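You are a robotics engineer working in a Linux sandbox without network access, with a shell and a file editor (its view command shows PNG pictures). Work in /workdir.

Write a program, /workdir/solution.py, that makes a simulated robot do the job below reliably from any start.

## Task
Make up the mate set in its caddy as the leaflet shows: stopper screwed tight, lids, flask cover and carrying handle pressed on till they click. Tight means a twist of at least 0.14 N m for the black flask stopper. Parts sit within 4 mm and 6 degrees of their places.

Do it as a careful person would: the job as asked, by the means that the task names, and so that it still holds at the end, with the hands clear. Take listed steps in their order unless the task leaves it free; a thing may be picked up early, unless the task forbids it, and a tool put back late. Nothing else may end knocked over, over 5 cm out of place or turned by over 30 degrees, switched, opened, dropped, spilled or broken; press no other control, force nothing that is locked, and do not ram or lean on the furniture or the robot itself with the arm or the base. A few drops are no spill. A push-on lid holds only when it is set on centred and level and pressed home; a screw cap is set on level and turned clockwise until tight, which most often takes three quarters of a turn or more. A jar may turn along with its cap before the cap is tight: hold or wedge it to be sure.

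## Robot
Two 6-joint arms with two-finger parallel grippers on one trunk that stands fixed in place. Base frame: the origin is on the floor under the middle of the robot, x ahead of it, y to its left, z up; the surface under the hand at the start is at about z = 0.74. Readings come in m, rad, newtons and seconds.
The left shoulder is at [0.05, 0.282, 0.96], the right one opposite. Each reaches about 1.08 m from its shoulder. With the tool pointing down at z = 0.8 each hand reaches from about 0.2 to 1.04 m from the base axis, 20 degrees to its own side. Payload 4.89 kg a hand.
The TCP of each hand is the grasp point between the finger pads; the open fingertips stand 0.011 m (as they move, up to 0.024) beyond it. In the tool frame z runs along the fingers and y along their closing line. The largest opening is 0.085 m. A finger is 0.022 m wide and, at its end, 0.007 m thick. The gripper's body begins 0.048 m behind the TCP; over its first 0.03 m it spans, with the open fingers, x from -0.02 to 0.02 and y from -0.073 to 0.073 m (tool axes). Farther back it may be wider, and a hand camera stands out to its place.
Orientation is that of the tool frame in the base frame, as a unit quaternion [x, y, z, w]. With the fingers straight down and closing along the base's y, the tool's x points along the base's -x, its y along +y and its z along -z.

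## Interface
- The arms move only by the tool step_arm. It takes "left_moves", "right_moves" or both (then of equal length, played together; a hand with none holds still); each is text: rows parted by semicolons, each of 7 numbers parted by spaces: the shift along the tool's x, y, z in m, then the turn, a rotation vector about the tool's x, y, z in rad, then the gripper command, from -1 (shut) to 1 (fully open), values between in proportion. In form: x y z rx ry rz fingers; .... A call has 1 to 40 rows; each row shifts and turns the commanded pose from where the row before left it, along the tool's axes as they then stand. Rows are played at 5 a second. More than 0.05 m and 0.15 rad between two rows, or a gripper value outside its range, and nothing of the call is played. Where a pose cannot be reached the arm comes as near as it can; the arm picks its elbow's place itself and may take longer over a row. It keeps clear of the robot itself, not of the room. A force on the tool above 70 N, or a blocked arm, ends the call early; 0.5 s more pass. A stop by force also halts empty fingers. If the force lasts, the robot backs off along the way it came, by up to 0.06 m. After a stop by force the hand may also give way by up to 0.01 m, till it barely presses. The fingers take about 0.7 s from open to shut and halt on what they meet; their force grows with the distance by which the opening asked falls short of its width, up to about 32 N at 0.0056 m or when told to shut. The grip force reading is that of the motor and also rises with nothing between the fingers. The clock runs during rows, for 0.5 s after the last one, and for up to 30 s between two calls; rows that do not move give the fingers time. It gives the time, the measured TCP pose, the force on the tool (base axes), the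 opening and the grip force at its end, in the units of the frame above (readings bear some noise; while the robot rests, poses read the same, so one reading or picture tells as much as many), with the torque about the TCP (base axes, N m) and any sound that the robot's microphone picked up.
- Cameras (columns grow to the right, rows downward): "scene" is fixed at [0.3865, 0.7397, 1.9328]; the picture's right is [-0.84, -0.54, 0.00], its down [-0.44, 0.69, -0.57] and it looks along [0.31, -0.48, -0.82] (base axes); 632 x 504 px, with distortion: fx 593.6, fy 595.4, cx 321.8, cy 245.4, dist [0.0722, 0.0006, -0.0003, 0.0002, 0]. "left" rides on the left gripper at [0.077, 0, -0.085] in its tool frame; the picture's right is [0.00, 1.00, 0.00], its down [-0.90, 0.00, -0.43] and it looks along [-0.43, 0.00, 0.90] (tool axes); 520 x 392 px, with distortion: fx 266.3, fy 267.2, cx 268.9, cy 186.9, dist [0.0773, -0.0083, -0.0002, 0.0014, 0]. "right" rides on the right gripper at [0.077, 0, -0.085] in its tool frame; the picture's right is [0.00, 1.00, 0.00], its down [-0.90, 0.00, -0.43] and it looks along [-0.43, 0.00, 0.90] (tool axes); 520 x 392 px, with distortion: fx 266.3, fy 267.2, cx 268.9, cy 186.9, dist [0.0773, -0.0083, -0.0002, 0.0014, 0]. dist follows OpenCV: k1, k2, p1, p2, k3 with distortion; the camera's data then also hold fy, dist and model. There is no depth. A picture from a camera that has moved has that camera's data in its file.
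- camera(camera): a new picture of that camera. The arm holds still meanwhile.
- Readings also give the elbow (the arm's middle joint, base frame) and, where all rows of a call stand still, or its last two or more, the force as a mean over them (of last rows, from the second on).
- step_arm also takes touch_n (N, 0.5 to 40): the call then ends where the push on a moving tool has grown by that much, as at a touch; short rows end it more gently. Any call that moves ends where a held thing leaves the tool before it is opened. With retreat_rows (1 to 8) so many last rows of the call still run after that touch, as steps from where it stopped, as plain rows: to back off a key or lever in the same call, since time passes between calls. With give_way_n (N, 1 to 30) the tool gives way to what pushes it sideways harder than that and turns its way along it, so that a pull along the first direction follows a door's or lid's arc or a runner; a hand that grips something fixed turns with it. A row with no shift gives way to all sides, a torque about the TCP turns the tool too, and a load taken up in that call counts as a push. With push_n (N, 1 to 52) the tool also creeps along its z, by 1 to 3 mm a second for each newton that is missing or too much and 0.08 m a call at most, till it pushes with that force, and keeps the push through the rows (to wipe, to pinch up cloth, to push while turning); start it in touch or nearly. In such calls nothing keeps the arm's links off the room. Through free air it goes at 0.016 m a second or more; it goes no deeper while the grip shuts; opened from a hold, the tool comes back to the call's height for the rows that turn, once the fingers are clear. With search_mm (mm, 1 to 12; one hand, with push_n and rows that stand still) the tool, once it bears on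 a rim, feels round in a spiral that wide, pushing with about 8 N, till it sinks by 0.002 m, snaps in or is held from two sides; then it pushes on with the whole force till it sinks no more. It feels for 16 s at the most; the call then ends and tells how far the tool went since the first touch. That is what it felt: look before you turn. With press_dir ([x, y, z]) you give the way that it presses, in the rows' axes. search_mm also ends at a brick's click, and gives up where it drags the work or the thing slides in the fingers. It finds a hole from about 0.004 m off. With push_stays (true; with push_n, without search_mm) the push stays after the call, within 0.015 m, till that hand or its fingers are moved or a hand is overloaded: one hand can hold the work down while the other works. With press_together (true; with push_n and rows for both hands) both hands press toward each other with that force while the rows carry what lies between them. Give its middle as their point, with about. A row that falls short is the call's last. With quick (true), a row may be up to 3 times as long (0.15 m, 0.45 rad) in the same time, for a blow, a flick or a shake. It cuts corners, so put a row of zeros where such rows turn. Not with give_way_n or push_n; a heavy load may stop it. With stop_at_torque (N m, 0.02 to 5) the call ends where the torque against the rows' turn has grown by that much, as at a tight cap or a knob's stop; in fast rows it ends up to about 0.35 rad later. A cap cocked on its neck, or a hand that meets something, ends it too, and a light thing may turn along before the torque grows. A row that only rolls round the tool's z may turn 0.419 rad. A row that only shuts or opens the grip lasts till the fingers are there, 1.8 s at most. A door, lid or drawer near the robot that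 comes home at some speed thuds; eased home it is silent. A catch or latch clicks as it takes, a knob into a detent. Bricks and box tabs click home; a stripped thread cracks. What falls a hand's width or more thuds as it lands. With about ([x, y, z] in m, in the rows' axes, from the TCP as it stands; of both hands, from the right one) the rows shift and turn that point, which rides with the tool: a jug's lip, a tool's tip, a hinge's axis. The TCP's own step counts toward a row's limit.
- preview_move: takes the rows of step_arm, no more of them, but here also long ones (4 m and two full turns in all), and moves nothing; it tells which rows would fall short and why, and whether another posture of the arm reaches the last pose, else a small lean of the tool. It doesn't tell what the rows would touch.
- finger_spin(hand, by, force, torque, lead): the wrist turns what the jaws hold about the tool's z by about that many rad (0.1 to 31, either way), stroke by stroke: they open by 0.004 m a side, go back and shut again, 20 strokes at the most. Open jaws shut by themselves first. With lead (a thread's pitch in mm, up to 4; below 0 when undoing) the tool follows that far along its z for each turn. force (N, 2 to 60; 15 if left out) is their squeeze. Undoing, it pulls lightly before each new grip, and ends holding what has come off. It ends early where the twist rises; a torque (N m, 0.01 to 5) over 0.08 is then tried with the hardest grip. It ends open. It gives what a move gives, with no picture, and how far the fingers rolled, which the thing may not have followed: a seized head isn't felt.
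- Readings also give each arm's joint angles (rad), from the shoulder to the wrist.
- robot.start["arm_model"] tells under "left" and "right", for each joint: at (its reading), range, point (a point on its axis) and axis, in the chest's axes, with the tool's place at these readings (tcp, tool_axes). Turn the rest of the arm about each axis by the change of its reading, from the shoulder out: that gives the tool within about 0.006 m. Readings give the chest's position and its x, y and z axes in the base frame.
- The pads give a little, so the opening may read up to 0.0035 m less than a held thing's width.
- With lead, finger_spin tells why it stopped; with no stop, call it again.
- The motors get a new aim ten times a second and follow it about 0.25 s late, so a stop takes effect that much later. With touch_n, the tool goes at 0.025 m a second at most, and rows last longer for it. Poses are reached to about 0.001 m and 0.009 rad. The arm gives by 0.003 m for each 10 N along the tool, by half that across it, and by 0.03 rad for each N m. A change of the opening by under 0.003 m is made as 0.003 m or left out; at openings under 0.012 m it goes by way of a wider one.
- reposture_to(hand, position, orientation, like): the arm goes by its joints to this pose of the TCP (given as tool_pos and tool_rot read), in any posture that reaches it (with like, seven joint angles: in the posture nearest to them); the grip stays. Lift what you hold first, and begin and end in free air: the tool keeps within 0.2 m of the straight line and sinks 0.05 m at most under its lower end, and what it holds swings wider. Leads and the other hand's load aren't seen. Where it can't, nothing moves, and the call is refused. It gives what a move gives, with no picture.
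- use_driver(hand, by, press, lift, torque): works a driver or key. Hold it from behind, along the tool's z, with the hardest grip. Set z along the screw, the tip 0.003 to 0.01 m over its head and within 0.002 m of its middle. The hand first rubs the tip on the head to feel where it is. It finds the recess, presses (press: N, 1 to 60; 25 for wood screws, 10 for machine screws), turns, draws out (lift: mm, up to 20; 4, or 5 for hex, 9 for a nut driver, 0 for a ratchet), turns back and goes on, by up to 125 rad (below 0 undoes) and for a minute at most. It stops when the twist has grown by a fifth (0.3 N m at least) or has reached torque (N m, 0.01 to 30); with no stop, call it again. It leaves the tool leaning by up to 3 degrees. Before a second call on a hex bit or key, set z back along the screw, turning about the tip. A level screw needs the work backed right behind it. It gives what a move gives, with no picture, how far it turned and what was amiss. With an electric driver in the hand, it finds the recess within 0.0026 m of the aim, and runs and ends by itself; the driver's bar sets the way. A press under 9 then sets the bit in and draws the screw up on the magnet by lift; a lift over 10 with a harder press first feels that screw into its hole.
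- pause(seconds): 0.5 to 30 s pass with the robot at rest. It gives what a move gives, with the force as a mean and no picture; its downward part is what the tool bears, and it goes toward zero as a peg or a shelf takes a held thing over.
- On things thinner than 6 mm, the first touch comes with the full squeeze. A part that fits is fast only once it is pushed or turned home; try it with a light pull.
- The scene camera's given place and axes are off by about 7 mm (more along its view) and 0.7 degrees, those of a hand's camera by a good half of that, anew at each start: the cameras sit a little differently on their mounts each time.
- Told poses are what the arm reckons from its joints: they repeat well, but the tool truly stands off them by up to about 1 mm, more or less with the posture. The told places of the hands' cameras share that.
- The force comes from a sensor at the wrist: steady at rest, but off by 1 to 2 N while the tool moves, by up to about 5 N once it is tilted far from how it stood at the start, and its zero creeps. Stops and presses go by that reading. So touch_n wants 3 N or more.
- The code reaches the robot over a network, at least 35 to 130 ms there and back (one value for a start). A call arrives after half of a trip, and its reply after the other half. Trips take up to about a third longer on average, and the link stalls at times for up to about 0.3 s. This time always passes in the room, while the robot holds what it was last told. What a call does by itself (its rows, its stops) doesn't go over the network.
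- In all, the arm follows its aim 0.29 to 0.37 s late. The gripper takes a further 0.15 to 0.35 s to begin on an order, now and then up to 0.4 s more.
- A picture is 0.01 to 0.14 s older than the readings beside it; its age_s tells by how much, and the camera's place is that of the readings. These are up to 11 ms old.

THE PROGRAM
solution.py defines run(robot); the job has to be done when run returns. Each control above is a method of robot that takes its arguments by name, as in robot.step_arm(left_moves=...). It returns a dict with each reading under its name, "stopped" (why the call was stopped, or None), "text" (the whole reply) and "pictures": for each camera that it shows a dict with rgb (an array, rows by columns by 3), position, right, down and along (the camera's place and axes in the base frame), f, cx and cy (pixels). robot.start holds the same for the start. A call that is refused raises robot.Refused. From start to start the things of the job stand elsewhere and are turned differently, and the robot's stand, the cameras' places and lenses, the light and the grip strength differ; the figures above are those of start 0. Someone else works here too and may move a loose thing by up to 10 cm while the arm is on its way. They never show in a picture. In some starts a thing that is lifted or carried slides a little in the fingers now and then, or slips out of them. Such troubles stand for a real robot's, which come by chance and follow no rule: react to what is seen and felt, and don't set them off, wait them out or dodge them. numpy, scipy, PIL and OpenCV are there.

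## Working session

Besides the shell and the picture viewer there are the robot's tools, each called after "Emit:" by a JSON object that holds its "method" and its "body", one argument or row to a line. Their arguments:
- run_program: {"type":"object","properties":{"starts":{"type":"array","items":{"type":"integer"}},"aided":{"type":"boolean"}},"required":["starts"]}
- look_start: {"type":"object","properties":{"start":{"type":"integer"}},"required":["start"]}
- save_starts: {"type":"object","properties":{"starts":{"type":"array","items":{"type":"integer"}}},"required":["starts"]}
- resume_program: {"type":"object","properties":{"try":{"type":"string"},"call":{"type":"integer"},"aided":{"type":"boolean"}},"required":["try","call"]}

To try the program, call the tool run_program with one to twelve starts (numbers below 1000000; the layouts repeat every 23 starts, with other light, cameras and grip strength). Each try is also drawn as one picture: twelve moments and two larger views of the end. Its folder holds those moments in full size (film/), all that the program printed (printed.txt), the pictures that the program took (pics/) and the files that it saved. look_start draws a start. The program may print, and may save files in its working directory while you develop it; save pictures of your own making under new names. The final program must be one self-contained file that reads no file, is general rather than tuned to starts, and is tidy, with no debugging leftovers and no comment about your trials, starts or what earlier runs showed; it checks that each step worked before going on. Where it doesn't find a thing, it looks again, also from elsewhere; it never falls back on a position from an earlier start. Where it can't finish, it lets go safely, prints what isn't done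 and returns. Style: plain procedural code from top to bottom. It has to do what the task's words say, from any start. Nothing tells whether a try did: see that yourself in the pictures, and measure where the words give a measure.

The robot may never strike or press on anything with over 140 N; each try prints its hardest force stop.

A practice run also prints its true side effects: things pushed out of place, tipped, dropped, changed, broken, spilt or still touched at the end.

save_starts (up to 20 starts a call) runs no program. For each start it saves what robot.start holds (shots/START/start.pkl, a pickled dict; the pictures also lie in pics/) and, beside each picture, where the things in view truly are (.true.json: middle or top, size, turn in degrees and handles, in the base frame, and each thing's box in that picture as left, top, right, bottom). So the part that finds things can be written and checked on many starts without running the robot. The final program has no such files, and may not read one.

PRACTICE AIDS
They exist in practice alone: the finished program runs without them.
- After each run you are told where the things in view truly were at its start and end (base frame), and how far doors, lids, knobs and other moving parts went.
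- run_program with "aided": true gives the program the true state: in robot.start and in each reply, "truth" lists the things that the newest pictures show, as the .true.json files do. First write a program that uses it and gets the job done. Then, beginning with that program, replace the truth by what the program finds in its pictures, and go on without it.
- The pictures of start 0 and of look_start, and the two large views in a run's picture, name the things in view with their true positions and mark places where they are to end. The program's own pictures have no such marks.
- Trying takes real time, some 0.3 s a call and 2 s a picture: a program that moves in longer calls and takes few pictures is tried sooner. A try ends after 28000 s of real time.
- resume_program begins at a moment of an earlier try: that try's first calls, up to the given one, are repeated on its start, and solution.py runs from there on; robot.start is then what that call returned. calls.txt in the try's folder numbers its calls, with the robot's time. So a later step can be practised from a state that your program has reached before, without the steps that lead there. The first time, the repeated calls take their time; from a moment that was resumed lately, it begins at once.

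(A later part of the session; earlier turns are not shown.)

```bash
cd /workdir/dev; cat p8_plan.py
```

```text
# ---------------------------------------------------------------- choosing grips

STANDOFF = 0.07     # the hand comes to a grip, and leaves it, from this far back along its fingers
LIFT = 0.06         # and lifts a thing off, and lowers it, from this high up
WAY_IN = [(0, STANDOFF * k) for k in (0, 0.25, 0.55, 1)] + [(up, STANDOFF) for up in (0.025, 0.05, 0.08, 0.12)]
ENDWISE = pose(Z * 0.038) @ turn(X * np.pi / 2)
ACROSS = pose(Z * 0.033) @ turn(X * np.pi / 2)
ROUND_BAR = [pose(Z * 0.204) @ turn(X * a) @ pose(-Z * 0.204) for a in (-1.57, -1.2, -0.8, 0.8, 1.2, 1.57)]
GRIPS = {   # width; height on the axis that the pads hold, its distance from their tips and from their middle (mm); cost; axes
    'flask': [(55.2, 112, 16, 0, 0), (55.2, 85, 12, 0, 0.2), (55.2, 100, 6, 0, 0.5), (55.2, 50, 8, 0, 0.9)],
    'mate': [(56.4, 68, 16, 0, 0), (56.4, 70, 6, 4, 0.3), (55.2, 45, 8, 0, 0.6)],
    'stopper': [(40, 22, 6, 0, 0), (40, 21, 4, 5, 0.2), (40, 22, 10, 0, 0.3), (40, 17, 4, -4, 0.6)],
    'cover': [(55.2, 24, 15, 0, 0), (55.2, 26, 6, 4, 0.3), (55.2, 14, 5, 4, 0.8)],
    'straw': [(6.6, 132, 14, 0, 0), (6.6, 128, 3, -7, 0.5), (6.6, 78, 3, 0, 0.6), (6.6, 70, 1, 8, 0.9)],
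    'brush': [(11.6, 105, 14, 0, 0), (11.6, 112, 3, -7, 0.5), (11.6, 95, 4, 0, 0.6), (11.6, 80, 1, 8, 0.9)],
    'handle': [(19.8, 204, 13, 0, 0), (19.8, 204, 7, 0, 0.3), *[(19.8, 204, 6, 0, 1, site) for site in ROUND_BAR],
               *[(7.8, 204, 4, 0, 2 + abs(x) * 10, pose(X * x) @ site) for x in (-0.11, -0.07, 0.07, 0.11) for site in ROUND_BAR[::5]]],
    'caddy': [(9, 36, 12, 0, 0, flat(0, 0.0355 * s, 0, yaw)) for s in BOTH for yaw in (0, np.pi)],
    **dict.fromkeys(('green tin', 'red tin'), [(55.2, 56, 13, 0, 0), (55.2, 56, 6, 4, 0.3), (55.2, 40, 8, 0, 0.6),
                                               (55.2, 22, 5, 0, 0.9), (76, 10, 6, 0, 2.5, ENDWISE)]),
    **dict.fromkeys(('green lid', 'red lid'), [(56.8, 22, 14, 0, 0), (56.8, 24, 6, 4, 0.3), (56.8, 12, 5, 4, 0.8)]),
    **dict.fromkeys(DIVIDERS, [(68.6, 56, 12, 0, 0), (68.6, 57, 4, 5, 0.3), (68.6, 62, 1, -10, 0.6), (68.6, 30, 1, 10, 0.9),
                               (6, 54, 14, 0, 0.7, turn(Z * np.pi / 2)), (66, 8, 1, -10, 0.9, ACROSS)]),
    **dict.fromkeys(POURERS, [(17.6, 19, 6.5, 0, 0), (17.6, 18, 4, 6, 0.2), (48.8, 9.5, 4, 0, 0.8)])}

failed_grips = []


def grips_for(name, steepest):
    """Tool poses in a thing's axes, each with the width there and a cost, the cheapest first.

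    Grips that cost 2 or more serve only to shift a thing. A kind of grip that has gone wrong twice costs more, and
    after that it is left out.
    """
    grips = []
    for (width, height, depth, aside, cost, *site), degrees in itertools.product(GRIPS[name], range(-150, 151, 5)):
        pitch, balls = np.radians(degrees), gripper_balls(width * MM)
        pads = pose([-np.sign(pitch) * aside * MM, 0, depth * MM - fingertip(width * MM)])
        G = (site[0] if site else STILL) @ facing(Z * height * MM, 0, pitch) @ pads
        if angle(G[:3, 2], -Z) < np.radians(steepest + 1) and (cost < 1 or abs(degrees) <= 40) and (cost < 2 or steepest > 90):
            alike = sum(known == name and np.linalg.norm(G[:3, 3] - H[:3, 3]) < 0.012 and abs(G[2, 2] - H[2, 2]) < 0.1
                        for known, H in failed_grips)
            if alike < 3 and (distance(MODELS[name], apply(G, balls[:, :3])) - balls[:, 3]).min() > -0.0012:
                grips.append((G, width * MM, cost + abs(pitch) + 0.1 * (pitch > 0) + max(alike - 1, 0)))
    return sorted(grips, key=lambda grip: grip[2])


def twins(name, T):
    """The poses in which a thing looks the same as at T."""
    m = MODELS[name]
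    flips = [STILL] + [pose(m['centre']) @ turn(X * np.pi) @ pose(-m['centre'])] * (m['kind'] == 'plate')
    return np.array([T @ F @ turn(Z * a) for F in flips for a in circle({'round': 96, 'caddy': 1}.get(m['kind'], 2))])


def ease_of(q):
    """How far the joints are from their limits."""
    return np.minimum(np.minimum(q - LOWEST, HIGHEST - q).min(-1), 0.5) - 0.05 * np.abs(q[..., 5])


def least_room(hand, tools, shifts, width, things):
    """For each tool pose, the least room at those shifts (up, and back along the fingers) from it that the arm reaches."""
    if not len(tools):
        return np.zeros(0)
    poses = np.concatenate([pose(Z * up) @ tools @ pose(-Z * back) for up, back in shifts])
    room = np.where(reaches(hand, poses), clearance(hand, poses, width, None, things), 0.04)
    return room.reshape(len(shifts), -1).min(0)


def best_stance(hand, name, T, G, width):
    """How the hand best stands at grip G of a thing at T: its merit, the room it has, its pose and its opening."""
    tools = twins(name, T) @ G
    tools = tools[reaches(hand, tools) & reaches(hand, tools @ pose(-Z * STANDOFF)) & reaches(hand, pose(Z * LIFT) @ tools)]
    tools = tools[(tools @ CAMERA)[:, 2, 3] > world['table'][2, 3] + 0.02]
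    tools = tools[::len(tools) // 25 + 1]
    others = {known: U for known, U in world.items() if known != name and not (name == 'caddy' and known in packed)}
    best, shut = (-1, -1, None, None), np.full(len(tools), 0.04)
    for shifts in ([(0, 0)], [(0.03, 0), (0.07, 0)], [(0.05, 0), (0.1, 0), (0.13, 0), (0.17, 0)]):
        shut = np.minimum(shut, least_room(hand, tools, shifts, width, others))
        tools, shut = tools[shut > 0], shut[shut > 0]
    for spare in (0.024, 0.014, 0.007) if len(tools) else ():
        opening = min(width + spare, WIDEST)
        room = least_room(hand, tools, WAY_IN, opening, {**others, name: T})
        merit = np.minimum(room, 0.01) + 0.5 * np.minimum(shut, 0.01) + 0.004 * ease_of(joints(hand, tools))
        k = merit.argmax()
        if merit[k] > best[0]:
            best = (merit[k], min(room[k], shut[k]), tools[k], opening)
        if best[1] > 0.008:
            break
    return best


def plan_move(name, start, goals, steepest, useful=lambda goal: True):
    """The best way to take a thing at start and leave it at the first useful goal that can be served; or None."""
    grips = grips_for(name, steepest)
    taking = functools.lru_cache(None)(lambda k, hand: best_stance(hand, name, start, *grips[k][:2]))
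    for goal in goals:
        best = None
        for (k, (G, width, cost)), hand in itertools.product(enumerate(grips), HANDS):
            if best and best['merit'] > 0.012 - 0.006 * cost:
                break
            take = taking(k, hand)
            leave = best_stance(hand, name, goal, G, width) if take[1] > 0.001 else take
            merit = min(take[0], leave[0]) + 0.1 * max(take[0], leave[0]) - 0.006 * cost
            if min(take[1], leave[1]) > 0.001 and (not best or merit > best['merit']):
                best = dict(merit=merit, hand=hand, name=name, width=width, take=inverse(start) @ take[2], opening=take[3],
                            grip=G, goal=goal)
                best.update(leave=leave[2] @ inverse(G), parting=leave[3], room=(take[1], leave[1]))  # DEV
        if best and useful(goal):
            return best


def caddy_places(now):
    """Poses for the caddy at which the hands reach their parts' places; with room round it and off the edge at first."""
    m, places = MODELS['caddy'], []
    others = {name: T for name, T in world.items() if name not in ['table', 'caddy', *packed]}
    for x, y, k in np.ndindex(9, 31, 10):
        T = flat(table_edge() + 0.07 + 0.01 * x, 0.01 * y - 0.12, world['table'][2, 3], (k // 5 - 0.5) * np.pi + (k % 5 - 2) * 0.15)
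        points = apply(T, m['edges'][::5, :3])
        far = max(np.linalg.norm(apply(T, [-X * end, X * end])[:, :2] - arms[hand]['base'][:2], axis=1).max()
                  for hand, end in zip(HANDS, (0.102, 0.07)))
        if points[:, 0].min() > table_edge() + 0.02 and far < 0.9:
            cost = 3 * max(far - 0.86, 0) - min(T[0, 3], 0.74) + 0.01 * abs(k % 5 - 2) + 0.004 * abs(difference(now, T)[5])
            places.append((cost, T, points))
    gaps = gap_to_things(np.array([points for _, _, points in places]), np.zeros(len(places[0][2])), others)
    merits = [np.minimum(gap, 0.03) * 4 - cost for gap, (cost, _, _) in zip(gaps, places)]
    return [places[k][1] for k in np.argsort(merits)[::-1] if gaps[k] > 0.008][:8]


def free_poses(name, R, near, count):
    """Poses in which a thing, turned by R, rests on level ground within easy reach and with room round it; the best first."""
    m, places = MODELS[name], table_grid(0.015)
    right, left = sorted(world.get(board, STILL)[1, 3] for board in FIXTURES[:2])
    places = places[(places[:, 0] > table_edge() + 0.06) & (places[:, 0] < 0.95) & (places[:, 1] > right - 0.06) & (places[:, 1] < left + 0.1)]
    poses = settle(m, R, m['centre'], places)
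    points = m['hull'][::len(m['hull']) // 60 + 1] @ R[:3, :3].T + poses[:, None, :3, 3]
    body = points if name != 'handle' else patch_of(m)[::9] @ R[:3, :3].T + poses[:, None, :3, 3]
    under = ground(np.concatenate([body + compass(a) * (0.008 + 0.022 * (name == 'handle')) for a in circle(4)], 1))
    others = {known: T for known, T in world.items() if known not in (name, 'table')}
    marks = np.vstack([apply(T, MODELS[known]['hull']) for known, T in others.items()])
    marks = marks[marks[:, 2] > ground(marks) + 0.003]
    room = cKDTree(marks[:, :2]).query(points[..., :2])[0].min(1)
    out = np.min([np.linalg.norm(places[:, :2] - arm['base'][:2], axis=1) for arm in arms.values()], axis=0)
    merit = np.minimum(room, 0.06) - 0.04 * np.linalg.norm((places - near)[:, :2], axis=1) - np.maximum(out - 0.83, 0)
    merit[(np.ptp(under, axis=1) > 0) | (room < 0.01) | (points[..., 0].min(1) < table_edge() + 0.02)] = -np.inf
    found = []
    while len(found) < count and np.isfinite(merit.max()):
        found.append(poses[merit.argmax()])
        merit[np.linalg.norm(places - places[merit.argmax()], axis=1) < 0.06] = -np.inf
    return found


def resting_poses(name, now):
    """Poses in which a thing can be left: upright, or else lying, best with its top towards the robot; at need from 0.012 m up."""
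    if name == 'caddy':
        return caddy_places(now)
    poses = [] if name in ('handle', *SLENDER) else free_poses(name, STILL, now[:3, 3], 6)
    for a in (0, -0.7, 0.7, -1.57, 1.57, -2.4, 2.4, np.pi):
        R = turn(Z * (a - np.pi / 2)) @ turn(X * np.pi / 2) if name == 'handle' else turn(Z * a) @ turn(-Y * np.pi / 2)
        poses += free_poses(name, R, now[:3, 3], 6 if name == 'handle' else 4)
    return poses + [pose(Z * 0.012) @ T for T in poses if T[2, 2] < 0.5]


def plan_aside(name):
    return plan_move(name, world[name], resting_poses(name, world[name]), 150)


def plan_direct(name, start):
    """The move that takes a part from start straight to its place; or None."""
    goals = caddy_places(start) if name == 'caddy' else [seat_of(name)]
    for steepest in [45 if name == 'caddy' else STEPS[name][4]] + [90] * (name in RACKS):
        plan = plan_move(name, start, goals, steepest)
        if plan:
            return dict(plan, direct=True)


def plan_fetch(name):
    """The move that takes a part to its place, or else one that leaves it handier: best so that the next move gets on."""
    start = world[name]
    plan = plan_direct(name, start)
    if plan:
        return plan
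    goals = resting_poses(name, start)
    upright = [T for T in goals if T[2, 2] > 0.5]

    def handy(T):
        return T[2, 2] > 0.5 or headroom(name, T).min() < 0.005 and (plan_move(name, T, upright, 90) or plan_direct(name, T))

    return plan_move(name, start, goals, 150, handy) or plan_move(name, start, goals, 150)


def plan_clearing(name, planner):
    """A move that takes away a loose thing which keeps the planner from finding a move for a part; or None."""
    hull, lifted = apply(world[name], MODELS[name]['hull']), {}
    loose = [known for known in LOOSE[1:] if known in world and known != name and known not in packed]
    loose.sort(key=lambda known: distance(MODELS[known], apply(inverse(world[known]), hull)).min() + 0.15 * (known in RACKS))
    for known in loose:
        lifted[known] = world.pop(known)
        if planner(name):
            world.update(lifted)
            return plan_aside(known)
    world.update(lifted)


def boxed_in():
    """The parts that the hands could no longer fetch once those before them stand in the caddy."""
    before, found = dict(world), []
    for name in STEPS:
        if name in world and STEPS[name][0] in world:
            found += [] if name in RACKS or plan_fetch(name) else [name]
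            world[name] = seat_of(name)
    world.update(before)
    return found


def plan_screwing():
    """Which hand holds the flask, its pose, and the poses through which the other hand can turn the stopper."""
    flask, best = world['flask'], (0, None, None, None)
    tops = np.array([facing(flask[:3, 3] + Z * (0.147 + fingertip(0.04)), yaw) for yaw in circle(24)])
    others = {name: T for name, T in world.items() if name not in ('flask', 'stopper')}
    for helper in HANDS:
        worker = other(helper)
        turns = tops[np.argsort(-arms[worker]['side'] * joints(worker, tops)[:, 5])]
        free, balls = clearance(worker, turns, 0.056, None, others) > 0.008, arm_balls(worker, turns, 0.056, None)
        grips = [facing(Z * height, 0, lean) for height in (0.093, 0.1) for lean in (1.4, 1.3)]
        for tool in np.concatenate([twins('flask', flask)[::4] @ G for G in grips]) if free.any() else ():
            room = clearance(helper, tool @ np.array([pose(-Z * STANDOFF * k) for k in (0, 0.3, 0.6, 1.2)]), 0.075, None, world).min()
            if room > 0.003:
                apart = gap_to_arm(*balls, helper, tool, 0.055)
                clear = np.flatnonzero(free & (apart > 0.018))
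                stroke = max(np.split(clear, np.flatnonzero(np.diff(clear) > 1) + 1), key=len)[1:16]
                merit = min(room, 0.008) + 0.0005 * len(stroke) + 0.004 * ease_of(joints(helper, tool)) + 0.3 * np.median(apart)
                if len(stroke) > 4 and merit > best[0]:
                    best = (merit, helper, tool, turns[stroke])
    if not best[1]:
        raise Trouble('there is no way to hold the flask and turn its stopper')
    return best[1:]
```

```bash
cd /workdir/dev; cat p9_job.py
```

```text
# ---------------------------------------------------------------- handling

PECKS = [(0, 0), (0, 1), (0, -1), (1.3, 0), (-1.3, 0), (1.4, 1.8), (-1.4, -1.8), (1.4, -1.8), (-1.4, 1.8), (2.8, 0), (-2.8, 0),
         (0, 3), (0, -3)]


def let_go(robot, hand, opening):
    """Opens the fingers and draws them back."""
    arm = arms[hand]
    if arm['held']:
        world[arm['held']], arm['held'] = arm['at'] @ arm['hold'], None
    set_fingers(robot, hand, opening)
    glide(robot, hand, arm['at'] @ pose(-Z * STANDOFF), 0.02)


def feel_ground(robot, hand, width):
    """Feels for the ground with the open fingers, and stands so that they will just clear it when shut to that width."""
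    arm = arms[hand]
    start, advance = arm['at'], fingertip(width) - fingertip(arm['width'])
    touched = glide(robot, hand, start @ pose(Z * (advance + 0.006)), 0.002, touch_n=4)
    log('ground', bool(touched), (difference(start, arm['at'])[2] - advance) * 1000)  # DEV
    glide(robot, hand, arm['at'] @ pose(-Z * (advance + 0.0006)) if touched else start)


def close_on(robot, hand, name, tool, width, opening):
    """Comes to a grip (a tool pose in the thing's axes), looking on the way, and shuts the fingers there."""
    arm = arms[hand]
    set_fingers(robot, hand, opening)
    travel(robot, hand, world[name] @ tool @ pose(-Z * STANDOFF))
    views = [look(robot, hand)]
    expect(name, views)
    glide(robot, hand, world[name] @ tool @ pose(-Z * (STANDOFF - 0.01)))
    if not glide(robot, hand, world[name] @ tool, touch_n=6) and confirm(name, views + [look(robot, hand)]):
        tips = apply(arm['at'], gripper_balls(width)[gripper_balls(width)[:, 3] == 0, :3])
        if name in RACKS and (tips[:, 2] - ground(tips)).min() < 0.005:
            feel_ground(robot, hand, width)
        set_fingers(robot, hand, 0)
        log('width', arm['width'] * 1000, width * 1000)  # DEV
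        if abs(arm['width'] - width) < 0.004:
            return
    let_go(robot, hand, opening)
    raise Trouble('the fingers did not get hold of the %s' % name)


def take(robot, plan):
    """Grips a thing as planned and lifts it."""
    hand, name = plan['hand'], plan['name']
    arm = arms[hand]
    dev_plan(plan)  # DEV
    park(robot, other(hand))
    failed_grips.append((name, plan['grip']))
    close_on(robot, hand, name, plan['take'], plan['width'], plan['opening'])
    off = difference(world.pop(name) @ plan['take'], arm['at'])
    log('grip off', off * 1000)  # DEV
    arm.update(held=name, hold=inverse(plan['grip'] @ nudge(off * [1, 0, 1, 0, 1, 0])), span=plan['width'])
    dev_arm_drop(name)  # DEV
    glide(robot, hand, pose(Z * LIFT) @ arm['at'], 0.02)
    confirm_load(hand, [look(robot, hand)])
    failed_grips.pop()
    lost.pop(name, None)


def stance_at(hand, goal):
    """The twin of the goal at which the held thing is best left, and the opening with which to leave it; or None."""
    arm = arms[hand]
    _, room, tool, opening = best_stance(hand, arm['held'], goal, inverse(arm['hold']), arm['span'])
    return (tool @ arm['hold'], opening) if room > -0.001 else None


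def above(hand, seat):
    """How high the held thing stands over its seat."""
    return (arms[hand]['at'] @ arms[hand]['hold'])[2, 3] - seat[2, 3]


def review_load(robot, hand):
    """Looks whether the held thing has moved in the fingers; a doubtful look changes nothing."""
    with contextlib.suppress(Trouble):
        confirm_load(hand, [look(robot, hand)])


def put_aside(robot, hand, goals=()):
    """Sets the held thing down on the table: at one of the goals, at another resting place, or else just as it hangs."""
    arm, name = arms[hand], arms[hand]['held']
    park(robot, other(hand))
    now = arm['at'] @ arm['hold']
    for goal in [*goals, *resting_poses(name, now), *free_poses(name, pose(axes=now[:3, :3]), now[:3, 3], 6)]:
        goal, opening = stance_at(hand, goal) or (None, None)
        if opening and route(hand, pose(Z * 0.03) @ goal @ inverse(arm['hold'])):
            break
    else:
        raise Trouble('there is no place to set the %s down' % name)
    travel(robot, hand, pose(Z * 0.03) @ goal @ inverse(arm['hold']))
    review_load(robot, hand)
    glide(robot, hand, pose(Z * 0.025) @ goal @ inverse(arm['hold']))
    glide(robot, hand, pose(-Z * 0.008) @ goal @ inverse(arm['hold']), 0.003, touch_n=5)
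    log('down', above(hand, goal) * 1000)  # DEV
    let_go(robot, hand, opening)
    world[name] = pose(-Z * headroom(name, goal).min()) @ goal
    if not confirm(name, [look(robot, hand)]):
        inspect(robot, name)


def vantage(hand, hover, seat, host):
    """A tool pose near hover from which the camera sees most of the host round the seat, past the load."""
    shifts = [compass(a) * out + Z * up for up in (0, 0.03, 0.07) for out in (0.035, 0.06) for a in circle(8)]
    tools = np.array([pose(shift) @ hover for shift in shifts if seat[0, 3] + shift[0] > table_edge() + 0.045])
    gaps, merits = clearance(hand, tools, arms[hand]['width'], load_of(hand)), []
    for T, gap in zip(tools, gaps):
        view = taken_from(arms[hand]['view'], T)
        points = edge_marks(view, MODELS[host], world[host], {**world, **view['loads']})[0]
        near = np.exp(-0.5 * (np.linalg.norm(points - seat[:3, 3], axis=1) / 0.06) ** 2)
        merits.append((near / np.linalg.norm(points - camera_of(view)[:3, 3], axis=1)).sum() * np.clip(gap / 0.012, -1, 1))
    return tools[np.argmax(merits)]


def press(robot, hand, force, rows=5):
    down = (arms[hand]['at'][:3, :3].T @ -Z).tolist()
    play(robot, hand, [np.zeros(6)] * rows, push_n=force, press_dir=down)


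def feel_in(robot, hand, seat):
    """Lowers the held part onto its seat and pecks round where it meets a rim.

    If it does not go in, or meets nothing where its seat should be, it is raised again.
    """
    arm, name = arms[hand], arms[hand]['held']
    entry, caught = np.array(STEPS[name][2:4]) * MM
    height = entry + 0.003
    for x, y in PECKS:
        aim = seat @ pose([x * MM, y * MM, 0]) @ inverse(arm['hold'])
        glide(robot, hand, pose(Z * (height + 0.003)) @ aim)
        glide(robot, hand, pose(-Z * 0.005) @ aim, 0.003, touch_n=5)
        if above(hand, seat) > caught and x == y == 0:
            review_load(robot, hand)
        height = above(hand, seat)
        log('touch', (x, y), height * 1000, difference(seat, arm['at'] @ arm['hold']) * 1000)  # DEV
        if height < -0.004:
            break
        if height < caught:
            return
    glide(robot, hand, pose(Z * (entry + 0.02 - height)) @ arm['at'], 0.02)
    raise Trouble('the %s does not go in' % name)


def line_up(robot, hand, seat, watched):
    """Carries the held part over its seat, looks at both, and returns the seat as it truly stands.

    If watched, the other hand does the looking. It also does where the hand cannot see the foot of its load.
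    """
    arm, name = arms[hand], arms[hand]['held']
    host, entry = STEPS[name][0], STEPS[name][2] * MM
    local, hover = inverse(world[host]) @ seat, pose(Z * (entry + 0.02)) @ seat @ inverse(arm['hold'])
    watched = watched or name == 'handle' or angle(hover[:3, 2], -Z) > 1.2
    watched = watched or DEV.get('watch')  # DEV
    park(robot, other(hand))
    travel(robot, hand, hover if watched else vantage(hand, hover, seat, host))
    if watched:
        rim = apply(world[host], MODELS[host]['edges'][::2, :3])
        rim = rim[np.linalg.norm(rim - apply(seat, Z * entry), axis=1) < 0.06]
        views = look_round(robot, other(hand), np.vstack([apply(arm['at'], load_of(hand)), rim]), world)
    else:
        views = [look(robot, hand)]
    confirm_load(hand, views)
    if host != 'caddy':
        confirm('caddy', views)
    expect(host, views)
    seat = world[host] @ local
    park(robot, other(hand))
    travel(robot, hand, pose(Z * (entry + 0.02)) @ seat @ inverse(arm['hold']))
    if not watched:
        glide(robot, hand, pose(Z * (entry + 0.012)) @ seat @ inverse(arm['hold']))
        confirm_load(hand, [look(robot, hand)])
    dev_truth_host(host)  # DEV
    return seat


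def insert(robot, hand, watched):
    """Feels the held part in, presses it home, lets go and looks again."""
    arm, name = arms[hand], arms[hand]['held']
    host, at, _, _, _, forces = STEPS[name]
    seat, opening = stance_at(hand, seat_of(name)) or (None, None)
    if seat is None:
        raise Trouble('the %s cannot be put in as it is held' % name)
    seat = line_up(robot, hand, seat, watched)
    arm['clicked'] = False
    feel_in(robot, hand, seat)
    for force in forces:
        if not arm['clicked']:
            press(robot, hand, force)
            log('pressed', force, above(hand, seat) * 1000)  # DEV
    if arm['clicked'] if name in CLICKING else name in SNUG and abs(above(hand, seat)) < 0.0022:
        done.add(name)
    let_go(robot, hand, opening)
    world[name], packed[name] = seat, (host, pose(np.array(at) * MM))
    if name != 'stopper':
        check_seated(name, look(robot, hand))


def true_up(robot, top, vessel):
    """Where a vessel stands off the middle of its cell, lifts it a little by its top part and sets it there."""
    for _ in range(2):
        shift = (seat_of(vessel) - world[top])[:3, 3] * [1, 1, 0]
        log('off centre', shift[:2] * 1000)  # DEV
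        plan = np.linalg.norm(shift) > 0.0022 and plan_move(top, world[top], [world[top]], 30)
        if not plan:
            return
        hand = plan['hand']
        park(robot, other(hand))
        close_on(robot, hand, top, plan['take'], plan['width'], plan['opening'])
        goal = pose(shift) @ world[top] @ plan['take']
        glide(robot, hand, pose(Z * 0.004) @ arms[hand]['at'], 0.002)
        glide(robot, hand, pose(Z * 0.004) @ goal, 0.002)
        glide(robot, hand, goal, 0.002, touch_n=6)
        let_go(robot, hand, plan['opening'])
        world[top] = pose(shift) @ world[top]
        check_seated(top, look(robot, hand))


def press_from_above(robot, name):
    """Presses a part with the tips of the shut fingers, till it clicks or is level with its seat."""
    top = facing(Z * (MODELS[name]['hull'][:, 2].max() + 0.012 + fingertip(0)), 0)
    stances = {hand: best_stance(hand, name, levelled(name, world[name]), top, 0) for hand in HANDS}
    hand = max(HANDS, key=lambda hand: stances[hand][0])
    arm, (_, room, tool, _) = arms[hand], stances[hand]
    if room < 0.002:
        raise Trouble('there is no way to press on the %s' % name)
    park(robot, other(hand))
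    set_fingers(robot, hand, 0)
    travel(robot, hand, pose(Z * 0.03) @ tool)
    arm['clicked'] = False
    glide(robot, hand, pose(-Z * 0.02) @ tool, 0.005, touch_n=5)
    press(robot, hand, 32, 10)
    height = arm['at'][2, 3] - tool[2, 3] + 0.012
    log('pressed from above', height * 1000)  # DEV
    if arm['clicked'] or name in SNUG and height < 0.003:
        done.add(name)
    glide(robot, hand, pose(Z * STANDOFF) @ arm['at'], 0.02)
    set_fingers(robot, hand, WIDEST)
    check_seated(name, look(robot, hand))
    if name not in done:
        raise Trouble('the %s does not go home' % name)


def turn_stopper(robot, hand, top, span):
    """Turns the stopper in strokes of that span from the pose top, till it is snug, and then on in small steps.

    From stroke to stroke the hand yields to what pushes it sideways, and so finds the stopper's axis.
    """
    arm, snug = arms[hand], False
    for _ in range(int(20 / span) + 3):
        set_fingers(robot, hand, 0)
        if abs(arm['width'] - 0.04) > 0.004:
            del packed['stopper']
            raise Trouble('the fingers did not get hold of the stopper')
        if snug:
            for _ in range(12):
                play(robot, hand, [np.r_[0, 0, 0, 0, 0, 0.07]] + [np.zeros(6)] * 2)
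                log('twist', arm['twist'] * 100)  # DEV
                if arm['twist'] > 2.5 * TIGHT:
                    break
            if arm['twist'] > 1.5 * TIGHT:
                return
        rolls = [] if snug else [np.r_[0, 0, 0, 0, 0, span / 30]] * 30
        snug = bool(rolls and play(robot, hand, rolls, push_n=5, stop_at_torque=TIGHT)['stopped']) or arm['twist'] > TIGHT
        top = pose(arm['force'] * [0.2 * MM, 0.2 * MM, 0]) @ top
        set_fingers(robot, hand, 0.056)
        play(robot, hand, steps_along(sweep(hand, arm['at'], top, 0.047)))
    raise Trouble('the stopper does not get tight')


def screw_tight(robot):
    """One hand holds the flask while the other screws the stopper in."""
    helper, tool, stroke = plan_screwing()
    worker, flask = other(helper), world['flask']
    log('screw', helper, tool[:3, 3] * 1000, tool[:3, 2] * 100, len(stroke))  # DEV
    park(robot, worker)
    close_on(robot, helper, 'flask', inverse(flask) @ tool, 0.0552, 0.075)
    world['flask'] = flask
    try:
        set_fingers(robot, worker, 0.056)
        travel(robot, worker, stroke[0] @ pose(-Z * STANDOFF))
        expect('flask', [look(robot, worker)])
        dev_truth_host('flask')  # DEV
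        top = pose((world['flask'] - flask)[:3, 3] * [1, 1, 0]) @ stroke[0]
        glide(robot, worker, top @ pose(-Z * 0.03))
        if glide(robot, worker, top, touch_n=6):
            del packed['stopper']
            raise Trouble('the fingers met something at the stopper')
        turn_stopper(robot, worker, top, (len(stroke) - 1) * np.pi / 12)
        packed['stopper'] = ('flask', pose(Z * 0.129))
        world['stopper'] = world['flask'] @ packed['stopper'][1]
    finally:
        let_go(robot, worker, 0.056)
        look(robot, worker)  # DEV
        dev_twist()  # DEV
        park(robot, worker)
        let_go(robot, helper, 0.075)


# ---------------------------------------------------------------- the job

TIGHT = 0.14
CLICKING = ('red lid', 'green lid', 'cover', 'handle')
SNUG = (*DIVIDERS, *POURERS)
TOPS = {'mate': 'mate', 'red lid': 'red tin', 'green lid': 'green tin', 'cover': 'flask'}
STEPS = {   # part: what it goes on and where; heights over that at which it enters and is surely in (mm); steepest grip; pushes
    'divider 1': ('caddy', (-68, 0, 8), 38, 30, 30, [14]),
    'divider 2': ('caddy', (0, 0, 8), 38, 30, 30, [14]),
    'divider 3': ('caddy', (68, 0, 8), 38, 30, 30, [14]),
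    'green tin': ('caddy', (-34, 0, 8), 66, 6, 60, [6]),
    'red tin': ('caddy', (34, 0, 8), 66, 6, 60, [6]),
    'mate': ('caddy', (102, 0, 8), 66, 6, 60, [6]),
    'flask': ('caddy', (-102, 0, 8), 66, 6, 60, [6]),
    'stopper': ('flask', (0, 0, 134.5), 8, 3, 30, []),
    'pourer 1': ('green tin', (0, 0, 69), 7, 4, 20, [18]),
    'pourer 2': ('red tin', (0, 0, 69), 7, 4, 20, [18]),
    'red lid': ('red tin', (0, 0, 64.5), 31, 6, 20, [12, 18, 24]),
    'green lid': ('green tin', (0, 0, 64.5), 31, 6, 20, [12, 18, 24]),
    'cover': ('flask', (0, 0, 126), 31, 6, 20, [12, 18, 24]),
    'straw': ('caddy', (-68, -50, 6), 50, 15, 40, [5]),
    'brush': ('caddy', (68, -50, 6), 50, 15, 40, [5]),
    'handle': ('caddy', (0, 0, 18), 28, 20, 20, [12, 18, 24])}


def holder(name):
    return next((hand for hand in HANDS if arms[hand]['held'] == name), None)


def seat_of(name):
    return world[STEPS[name][0]] @ pose(np.array(STEPS[name][1]) * MM)


def seated(name):
    """Whether a part rests at its seat, as far as can be seen."""
    if name not in world:
        return False
    shift = apply(world[name], MODELS[name]['centre']) - apply(seat_of(name), MODELS[name]['centre'])
    return np.hypot(*shift[:2]) < (0.009 if name in SLENDER else 0.0055) and abs(shift[2]) < 0.008 and angle(world[name][:3, 2], Z) < 0.2


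def check_seated(name, view):
    confirm('caddy', [view])
    if not confirm(name, [view]) or not seated(name):
        if name not in done:
            del packed[name]
        raise Trouble('the %s does not sit in its place' % name)


def undone():
    return [name for name in ('caddy', *STEPS) if name not in done]


def fetch(robot, name, mishaps):
    """Takes a part so that it can be put in; first changes its attitude or clears a neighbour away if need be."""
    for _ in range(6):
        world[name] = levelled(name, world[name])
        if name not in RACKS and (mishaps or name == 'stopper') or angle(world[name][:3, 2], Z) > (0.1 if name in RACKS else 0.001):
            inspect(robot, name)
        plan = plan_fetch(name) or plan_clearing(name, plan_fetch)
        if not plan:
            failed_grips.clear()
            break
        take(robot, plan)
        if 'direct' in plan:
            return
        put_aside(robot, plan['hand'], [plan['goal']])
    raise Trouble('there is no way to grip the %s' % name)


def make_room(robot):
    """While the caddy is still empty, brings in what would be out of reach behind it later."""
    for name in boxed_in():
        plan = plan_aside(name) or plan_clearing(name, plan_aside)
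        if plan:
            take(robot, plan)
            put_aside(robot, plan['hand'], [plan['goal']])


def place_caddy(robot, mishaps):
    """Sets the caddy where both hands can work on it."""
    if not holder('caddy'):
        fetch(robot, 'caddy', mishaps)
    put_aside(robot, holder('caddy'))


def pack(robot, name, mishaps):
    """Puts one part in its place and makes it fast. One that will not go home is set on anew."""
    if holder(name) and (mishaps % 2 == 0 and name not in RACKS or not stance_at(holder(name), seat_of(name))):
        put_aside(robot, holder(name))
    if not packed and not holder(name):
        make_room(robot)
    if not seated(name) or name in packed and name != 'stopper' and mishaps in (2, 4):
        packed.pop(name, None)
        if not holder(name):
            fetch(robot, name, mishaps)
        insert(robot, holder(name), mishaps % 2 == 1 or mishaps > 0 and name in RACKS)
    packed.setdefault(name, (STEPS[name][0], pose(np.array(STEPS[name][1]) * MM)))
    if name == 'stopper':
        screw_tight(robot)
    elif name in CLICKING + SNUG and name not in done:
        press_from_above(robot, name)
    done.add(name)
    if name in TOPS:
        true_up(robot, name, TOPS[name])
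    dev_truth(name)  # DEV


def recover(robot, number):
    """After a mishap: feels whether the loads are still there, and looks at the whole table again."""
    for hand in HANDS:
        name, arms[hand]['held'] = arms[hand]['held'], None
        if name:
            set_fingers(robot, hand, 0)
            arms[hand]['held'] = name if arms[hand]['width'] > 0.003 else None
            lost[name] = apply(arms[hand]['at'] @ arms[hand]['hold'], MODELS[name]['centre'])
        glide(robot, hand, raised(hand, arms[hand]['at'], min(arms[hand]['at'][2, 3] + 0.05, 1.1)), 0.02)
    look_again(robot, number)


def work(robot):
    """Takes the steps in their order. After a mishap it looks round and tries again; at the end it looks round once more."""
    mishaps, shaken, checked = collections.Counter(), False, False
    while True:
        name = (undone() + ['set'])[0]
        if name == 'set' and checked:
            return
        try:
            if shaken or name == 'set':
                recover(robot, mishaps[name] // 2 + (name in missing() and mishaps[name] == 0))
                shaken, checked = False, name == 'set'
                continue
            dev_checkpoint(name)  # DEV
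            for hand in HANDS:
                if arms[hand]['held'] not in (None, name):
                    put_aside(robot, hand)
            if name in missing():
                inspect(robot, name)
            if name == 'caddy':
                place_caddy(robot, mishaps[name])
            else:
                pack(robot, name, mishaps[name])
            done.add(name)
        except (Trouble, robot.Refused) as trouble:
            log('TROUBLE', trouble)  # DEV
            mishaps[name], shaken = mishaps[name] + 1, True
            dev_give_up(name, mishaps[name], trouble)  # DEV
            if mishaps[name] > 8:
                raise Trouble(trouble)


def run(robot):
    for hand, side in zip(HANDS, BOTH):
        arms[hand] = dict(side=side, base=np.array(robot.start['chest position']) + [0.06, 0.42 * side, 0], grip=1.0,
                          offset=np.zeros(3), held=None, hold=None, clicked=False, camera=CAMERA, white=np.full(3, 160.0))
    note_readings(robot.start, HANDS)
    learn_room(robot)
    finish(robot)


def finish(robot):
    try:
        work(robot)
    except Trouble as trouble:
        print('Stopped: %s.' % trouble)
    for hand in HANDS:
        with contextlib.suppress(Trouble, robot.Refused):
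            if arms[hand]['held']:
                put_aside(robot, hand)
            park(robot, hand)
    print('Not done: %s.' % ', '.join(undone()) if undone() else 'The set is made up.')
```

```bash
cd /workdir/dev; cat x70.py; echo ------; cat x65.py; echo ------; cat bench.py; echo -----; cat devtail.py; cat sub.py
```

```text
# x70.py [indices]: the search after a drop, on the saved surveys
exec(open('/workdir/dev/bench.py').read())
idx=[int(a) for a in sys.argv[1:]]
for i in idx:
    c=pickle.load(open('/workdir/dev/drops/%d.pkl'%i,'rb')); name=c['name']; tp=c['entries']; ks=sorted(tp); t0=time.time()
    V=[view_at(tp,k) for k in ks]; S=tp[ks[-1]][4]; restore(S); lost.clear(); lost[name]=np.zeros(3); done.clear(); done.update(S['extra']['done'])
    world['leaflet']=fit(V,{'leaflet':(world['leaflet'],FLAT)},(16,10,6,3,2))['leaflet']
    world.pop(name,None); ok=search(name,V,usual_poses(name))
    if ok:
        T=levelled(name,world[name]); v=judge(best_views(V,apply(T,MODELS[name]['centre']),4),name,T)
        print(i,c['run'],name,'bad' if c['bad'] else '',err(name,T,c['truth']),apply(T,MODELS[name]['centre'])*1000,'T%.0f e%.0f w%.0f c%.0f'%(np.degrees(angle(T[:3,2],Z)),v['edges']*100,v['weakest']*100,v['colour']*100),'%.0fs'%(time.time()-t0),flush=True)
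    else: print(i,c['run'],name,'MISSING',[(t['centre'],t['tilt']) for t in c['truth']],'%.0fs'%(time.time()-t0),flush=True)
------
exec(open('/workdir/dev/bench.py').read())
seen=set()
for run,name,tp,ks,hunt,truth,line in cases(['025','026'],sys.argv[1:]):
    if not truth or truth[0]['tilt']<20: continue
    key=(run,name,tuple(truth[0]['centre']))
    if key in seen: continue
    seen.add(key)
    ks=ks[:3]
    restore(tp[ks[0]][4])
    if name not in world: print(run,name,'not in world'); continue
    V=[view_at(tp,k) for k in ks]; restore(tp[ks[0]][4]); T=world[name]; m=MODELS[name]; spans=(9,6,3,2,2)
    F=findings(name,V,[T]+rough_poses(name,V,apply(T,patch_of(m).mean(0)))[:18],spans)
    if not F: print(run,name,'nothing'); continue
    b=max(F,key=lambda f:f['evidence']); print(run,ks[0],name,'now',err(name,b['pose'],truth),'ev %.0f e%.2f'%(b['evidence'],b['edges']))
    out=[]
    for flip in (0,1):
        A=b['pose']@pose(m['centre'])@turn(X*np.pi*flip)@pose(-m['centre'])
        row=[]
        for s in np.arange(-36,37,6):
            U=refine(name,V,A@pose(Z*s*MM),(4,3,2)); v=judge(V,name,U); row.append(v['evidence']/len(V)); out.append((row[-1],U,flip,v))
        print('    ',np.round(row).astype(int))
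    e,U,flip,v=max(out,key=lambda o:o[0]); print('     best flip',flip,err(name,U,truth),'ev %.0f e%.2f'%(e,v['edges']),'plausible',plausible(name,U),'lev',err(name,levelled(name,U),truth))
------
# inspect events of the drop runs: cases(pattern) yields (run, call, name, tape, picture calls, truth list)
exec(open('/workdir/dev/lab.py').read())
import re
def cases(runs,names):
    for d in sorted(sum([glob.glob(f'/workdir/runs/{r}*') for r in runs],[])):
        run=os.path.basename(d); L=open(d+'/log.txt').read().split('\n'); tp=None; pics=[]
        for i,l in enumerate(L):
            m=re.match(r'#(\d+) pic',l)
            if m: pics.append(int(m.group(1)))
            m=re.match(r'  inspect (.*?) \[',l) or re.match(r'TROUBLE the (.*) is not to be seen',l)
            if m and m.group(1).rstrip(' 123') in names:
                tp=tp or tape(run); hunt=L[i-1].startswith('hunt')
                ks=pics[-6:] if hunt else pics[-3:]
                T=tp[pics[-1]][3].get('truth'); T=T['things'] if isinstance(T,dict) else T
                yield run,m.group(1),tp,ks,hunt,[t for t in T or () if SHORTS.get(t['name'])==m.group(1).rstrip(' 123')],L[i+1]
def err(name,T,truth):
    if not truth: return 'no truth'
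    c=apply(T,MODELS[name]['centre']); t=min(truth,key=lambda t:np.linalg.norm(t['centre']-c))
    return '%5.1f mm T%.0f/%d'%(np.linalg.norm(c-t['centre'])*1000,np.degrees(angle(T[:3,2],Z)),t['tilt'])
def surveys(runs):
    """for each survey after a slip: run, name, tape, picture calls, truth, the logged result"""
    for d in sorted(sum([glob.glob(f'/workdir/runs/{r}*') for r in runs],[])):
        run=os.path.basename(d); L=open(d+'/log.txt').read().split('\n'); tp=None; name=None
        for i,l in enumerate(L):
            m=re.match(r'TROUBLE the (.*) slipped',l)
            if m: name=m.group(1); pics=[]
            elif l.startswith('TROUBLE'): name=None
            m=re.match(r'#(\d+) pic',l)
            if m and name: pics.append(int(m.group(1)))
            if name and (re.match(r'  %s \[.* y-?\d+ T'%name,l) or l.startswith(name+' MISSING')):
                tp=tp or tape(run); T=tp[pics[-1]][3].get('truth'); T=T['things'] if isinstance(T,dict) else T
                yield run,name,tp,pics,[t for t in T or () if SHORTS.get(t['name'])==name.rstrip(' 123')],l
                name=None
-----


# ================================================================ DEV
import pickle, sys, time, traceback, copy, os
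np.set_printoptions(precision=1, suppress=True, linewidth=200)
DROPS = {}
DEV = dict(calls=0, file=None, t=0, pics=0, robot=None, truth=None)


def log(*a):
    text = ' '.join('%.1f' % v if isinstance(v, float) else str(v) for v in a)
    if DEV['file']:
        DEV['file'].write(text + '\n'); DEV['file'].flush()
    else:
        print(text)


def dev_state():
    return dict(world=dict(world), packed=dict(packed), arms={h: {k: v for k, v in a.items() if k != 'view'} for h, a in arms.items()},
                extra={k: copy.deepcopy(globals()[k]) for k in globals().get('DEV_EXTRA', ())}, calls=DEV['calls'])


def dev_checkpoint(label):
    log('==== %s call %d t %.0f' % (label, DEV['calls'], DEV['t']))
    if DEV['file']:
        pickle.dump(dev_state(), open('state_%d.pkl' % DEV['calls'], 'wb'))


def dev_verdict(what, name, A, B, v, axes=STILL):
    c = MODELS[name]['centre']
    d = axes[:3, :3].T @ (apply(B, c) - apply(A, c)) * 1000
    r = np.degrees(axes[:3, :3].T @ Rotation.from_matrix(B[:3, :3] @ A[:3, :3].T).as_rotvec())
    log('  %s %s' % (what, name), d, r, 'n%d e%.0f w%.0f c%.0f' % (v['count'], v['edges'] * 100, v['weakest'] * 100, v['colour'] * 100))


def dev_plan(p):
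    t, l = world[p['name']] @ p['take'], p['leave'] @ p['grip']
    log('plan', p['name'], p['hand'], 'pitch %.0f lean %.0f/%.0f roll %.0f/%.0f open %.0f/%.0f room %.1f/%.1f' % (
        np.degrees(angle(p['grip'][:3, 2], -Z)), np.degrees(angle(t[:3, 2], -Z)), np.degrees(angle(l[:3, 2], -Z)),
        np.degrees(joints(p['hand'], t)[5]), np.degrees(joints(p['hand'], l)[5]), p['opening'] * 1000, p['parting'] * 1000,
        p['room'][0] * 1000, p['room'][1] * 1000), 'to', p['leave'][:3, 3] * 1000)


def dev_report(views):
    for hand in HANDS:
        log('mount', hand, difference(CAMERA, arms[hand]['camera']) * 1000)
    for name in FIXTURES + LOOSE:
        if name not in world:
            things = DEV['truth']['things'] if isinstance(DEV['truth'], dict) else DEV['truth']
            log(name, 'MISSING', [(t['centre'], t['tilt']) for t in things or () if SHORTS.get(t['name']) == name.rstrip(' 123')]); continue
        T = world[name]; c = apply(T, MODELS[name]['centre']); v = judge(best_views(views, c, 4), name, T)
        log(' ', name, c * 1000, 'y%.0f T%.0f' % (np.degrees(heading(T)), np.degrees(angle(T[:3, 2], Z))),
            'n%d e%.0f w%.0f c%.0f' % (v['count'], v['edges'] * 100, v['weakest'] * 100, v['colour'] * 100), dev_true(name, T))


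def dev_truth(name):
    T = world[name]; c = apply(T, MODELS[name]['centre']); C = world['caddy']
    things = DEV['truth']['things'] if isinstance(DEV['truth'], dict) else DEV['truth']
    if not things:
        return
    mine = [t for t in things if SHORTS.get(t['name']) == name.rstrip(' 123')]
    if not mine:
        return
    t = min(mine, key=lambda t: np.linalg.norm(t['centre'] - c))
    k = [t for t in things if t['name'] == 'mate caddy']
    if k:
        C = flat(*k[0]['centre'][:2], 0.74, np.radians(k[0]['yaw'])) @ pose([0, 0.0105, 0])
    log('  TRUTH', t['name'], apply(inverse(C), t['centre']) * 1000, 'T', t['tilt'], 'ftz', t.get('foot_top_z'), 'est-true', (c - t['centre']) * 1000)


DEV_EXTRA = ('done', 'lost')
SHORTS = {'carrying handle':'handle','mate caddy':'caddy','caddy divider':'divider','slim blue flask':'flask','small wooden mate':'mate','steel mate straw':'straw','straw brush':'brush','green yerba tin':'green tin','red sugar tin':'red tin','white pourer':'pourer','black flask stopper':'stopper','steel flask cover':'cover','green tin lid':'green lid','red tin lid':'red lid'}


def dev_true(name, T):
    c = apply(T, MODELS[name]['centre'])
    things = DEV['truth']['things'] if isinstance(DEV['truth'], dict) else DEV['truth']
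    mine = [t for t in things or () if SHORTS.get(t['name']) == name.rstrip(' 123')]
    if mine:
        t = min(mine, key=lambda t: np.linalg.norm(t['centre'] - c))
        return 'est-true %s T%.0f/%d' % ((c - t['centre']) * 1000, np.degrees(angle(T[:3, 2], Z)), t['tilt'])
    return ''


def dev_held(hand, T):
    text = dev_true(arms[hand]['held'], T)
    if text: log('     held', text)


def dev_rest(name):
    log('     rest', name, apply(world[name], MODELS[name]['centre']) * 1000, dev_true(name, world[name]))


def dev_truth_host(name):
    text = dev_true(name, world[name])
    if text: log('     host', name, text)


def dev_twist():
    things = DEV['truth']['things'] if isinstance(DEV['truth'], dict) else DEV['truth']
    log('   truth', [(t['name'][-7:], t['yaw'], t.get('foot_top_z')) for t in things or () if ('flask' in t['name'] and 'cover' not in t['name'])])


def dev_arm_drop(name):
    """Practice: decides whether the part that was just gripped will be let fall, and when."""
    rng = DEV.setdefault('rng', np.random.default_rng(int(world['left board'][1, 3] * 1e7) % 100000))
    DEV['drop'] = None
    if name not in DEV.setdefault('tried', set()) and rng.uniform() < DROPS.get(name.rstrip(' 123'), DROPS.get('*', 0)):
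        DEV['drop'] = DEV['t'] + rng.uniform(1.2, 4.7)
    DEV['tried'].add(name)


def dev_drop(kw):
    hand = 'left' if 'left_moves' in kw else 'right'
    if not DEV.get('drop') or not arms[hand]['held'] or len(kw) > 1:
        return False
    rows = kw[hand + '_moves'].split('; ')
    k = max(int((DEV['drop'] - DEV['t'] - 1.0 * (len(rows) > 5)) / 0.2), 0)
    if k >= len(rows):
        return False
    wide = min(2 * (arms[hand]['span'] + 0.012) / WIDEST - 1, 1)
    rows = (rows + ['0 0 0 0 0 0 -1'] * 4)[:min(k + 4, 40)]
    kw[hand + '_moves'] = '; '.join(r if i < k else r.rsplit(' ', 1)[0] + ' %.3f' % wide for i, r in enumerate(rows))
    log('DROP', arms[hand]['held'], 'row', k)
    DEV['drop'] = None
    return True


def dev_give_up(name, count, trouble):
    """Practice: skips a part that cannot be recovered, with all that goes on it."""
    if DROPS and count > 3 and name not in ('caddy', 'set'):
        log('GIVEUP', name, trouble)
        pickle.dump(dev_state(), open('giveup_%d.pkl' % DEV['calls'], 'wb'))
        done.update([name] + [part for part in STEPS if STEPS[part][0] == name])


class Spy:
    def __init__(self, robot):
        self.robot, self.start, self.Refused = robot, robot.start, robot.Refused
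        self.tape = open('tape.pkl', 'wb')
        self.save('start', {}, robot.start)

    def save(self, name, kw, reply):
        r = dict(reply)
        r['pictures'] = {c: dict(p, rgb=cv2.imencode('.png', p['rgb'])[1]) for c, p in (reply.get('pictures') or {}).items()} if name in ('camera', 'start') else {}
        pickle.dump((DEV['calls'], name, kw, r, dev_state() if name == 'camera' else None), self.tape); self.tape.flush()

    def __getattr__(self, name):
        def call(**kw):
            DEV['calls'] += 1
            dropped = name == 'step_arm' and dev_drop(kw)
            try:
                reply = getattr(self.robot, name)(**kw)
                if dropped:
                    reply = dict(reply, stopped='the held thing left the tool')
            except self.robot.Refused as e:
                log('#%d REFUSED' % DEV['calls'], name, str(e)); raise
            self.save(name, kw, reply)
            DEV['t'] = reply.get('t', DEV['t'])
            if name == 'camera':
                log('#%d pic %s' % (DEV['calls'], kw['camera']))
                DEV['truth'] = reply.get('truth')
                return reply
            hand = kw.get('hand') or ('left' if 'left_moves' in kw else 'right')
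            opts = {k: v for k, v in kw.items() if not k.endswith('_moves') and k not in ('press_dir', 'hand')}
            extra = [l for l in reply['text'].split('\n') if l and not l.startswith(('left_', 'right_', 't:', 'chest', 'truth')) and 'joints allow' not in l and not l.startswith(('hardest press', 'stops so far'))]
            extra = [l.split('; the commanded')[0].replace('the force on the tool changed by as much as was asked', 'touch').replace('stopped in row', 'stop').replace(' (left hand)', '').replace(' (right hand)', '') for l in extra]
            if opts or extra or reply['stopped']:
                log('#%d t%.0f %s %s' % (DEV['calls'], DEV['t'], name[:4], hand[0]), opts, 'F', np.array(reply[hand + '_force']),
                    'M', np.array(reply[hand + '_moment']) * 100, 'w%.1f' % (reply[hand + '_gripper_width'] * 1000), ' | '.join(extra)[:400])
            return reply
        return call


real_run = run


def run(robot):
    DEV['file'] = open('log.txt', 'w')
    t0 = time.process_time()
    try:
        if RESUME:
            S = pickle.load(open(RESUME, 'rb'))
            world.update(S['world']); packed.update(S['packed']); arms.update(S['arms']); DEV['calls'] = S['calls']
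            for k, v in S['extra'].items():
                globals()[k].clear(); (globals()[k].update if isinstance(v, (dict, set)) else globals()[k].extend)(v)
            for a in arms.values():
                a.setdefault('clicked', False)
            spy = Spy(robot)
            if 'left_tool_pos' in robot.start:
                note_readings(robot.start, HANDS)
            for h in HANDS:
                look(spy, h)
            ENTRY(spy)
        else:
            real_run(Spy(robot))
    except Exception:
        log(traceback.format_exc()); print(traceback.format_exc()[-500:])
    log('END t %.0f cpu %.0f' % (DEV['t'], time.process_time() - t0))
    print('t %.0f cpu %.0f packed %d troubles %d' % (DEV['t'], time.process_time() - t0, len(packed), open('log.txt').read().count('TROUBLE')))
def sub(f,a,b):
    s=open('/workdir/dev/'+f).read(); assert s.count(a)==1,(f,a,s.count(a)); open('/workdir/dev/'+f,'w').write(s.replace(a,b))
def redef(f,name,text):
    """replaces the top-level function of that name"""
    import re
    s=open('/workdir/dev/'+f).read(); m=re.search(r'^def %s\(.*?(?=^\S|\Z)'%name,s,re.S|re.M); assert m,name
    tail='\n\n' if m.end()<len(s) else ''
    open('/workdir/dev/'+f,'w').write(s[:m.start()]+(text.strip('\n')+'\n'+tail if text else '')+s[m.end():])
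```

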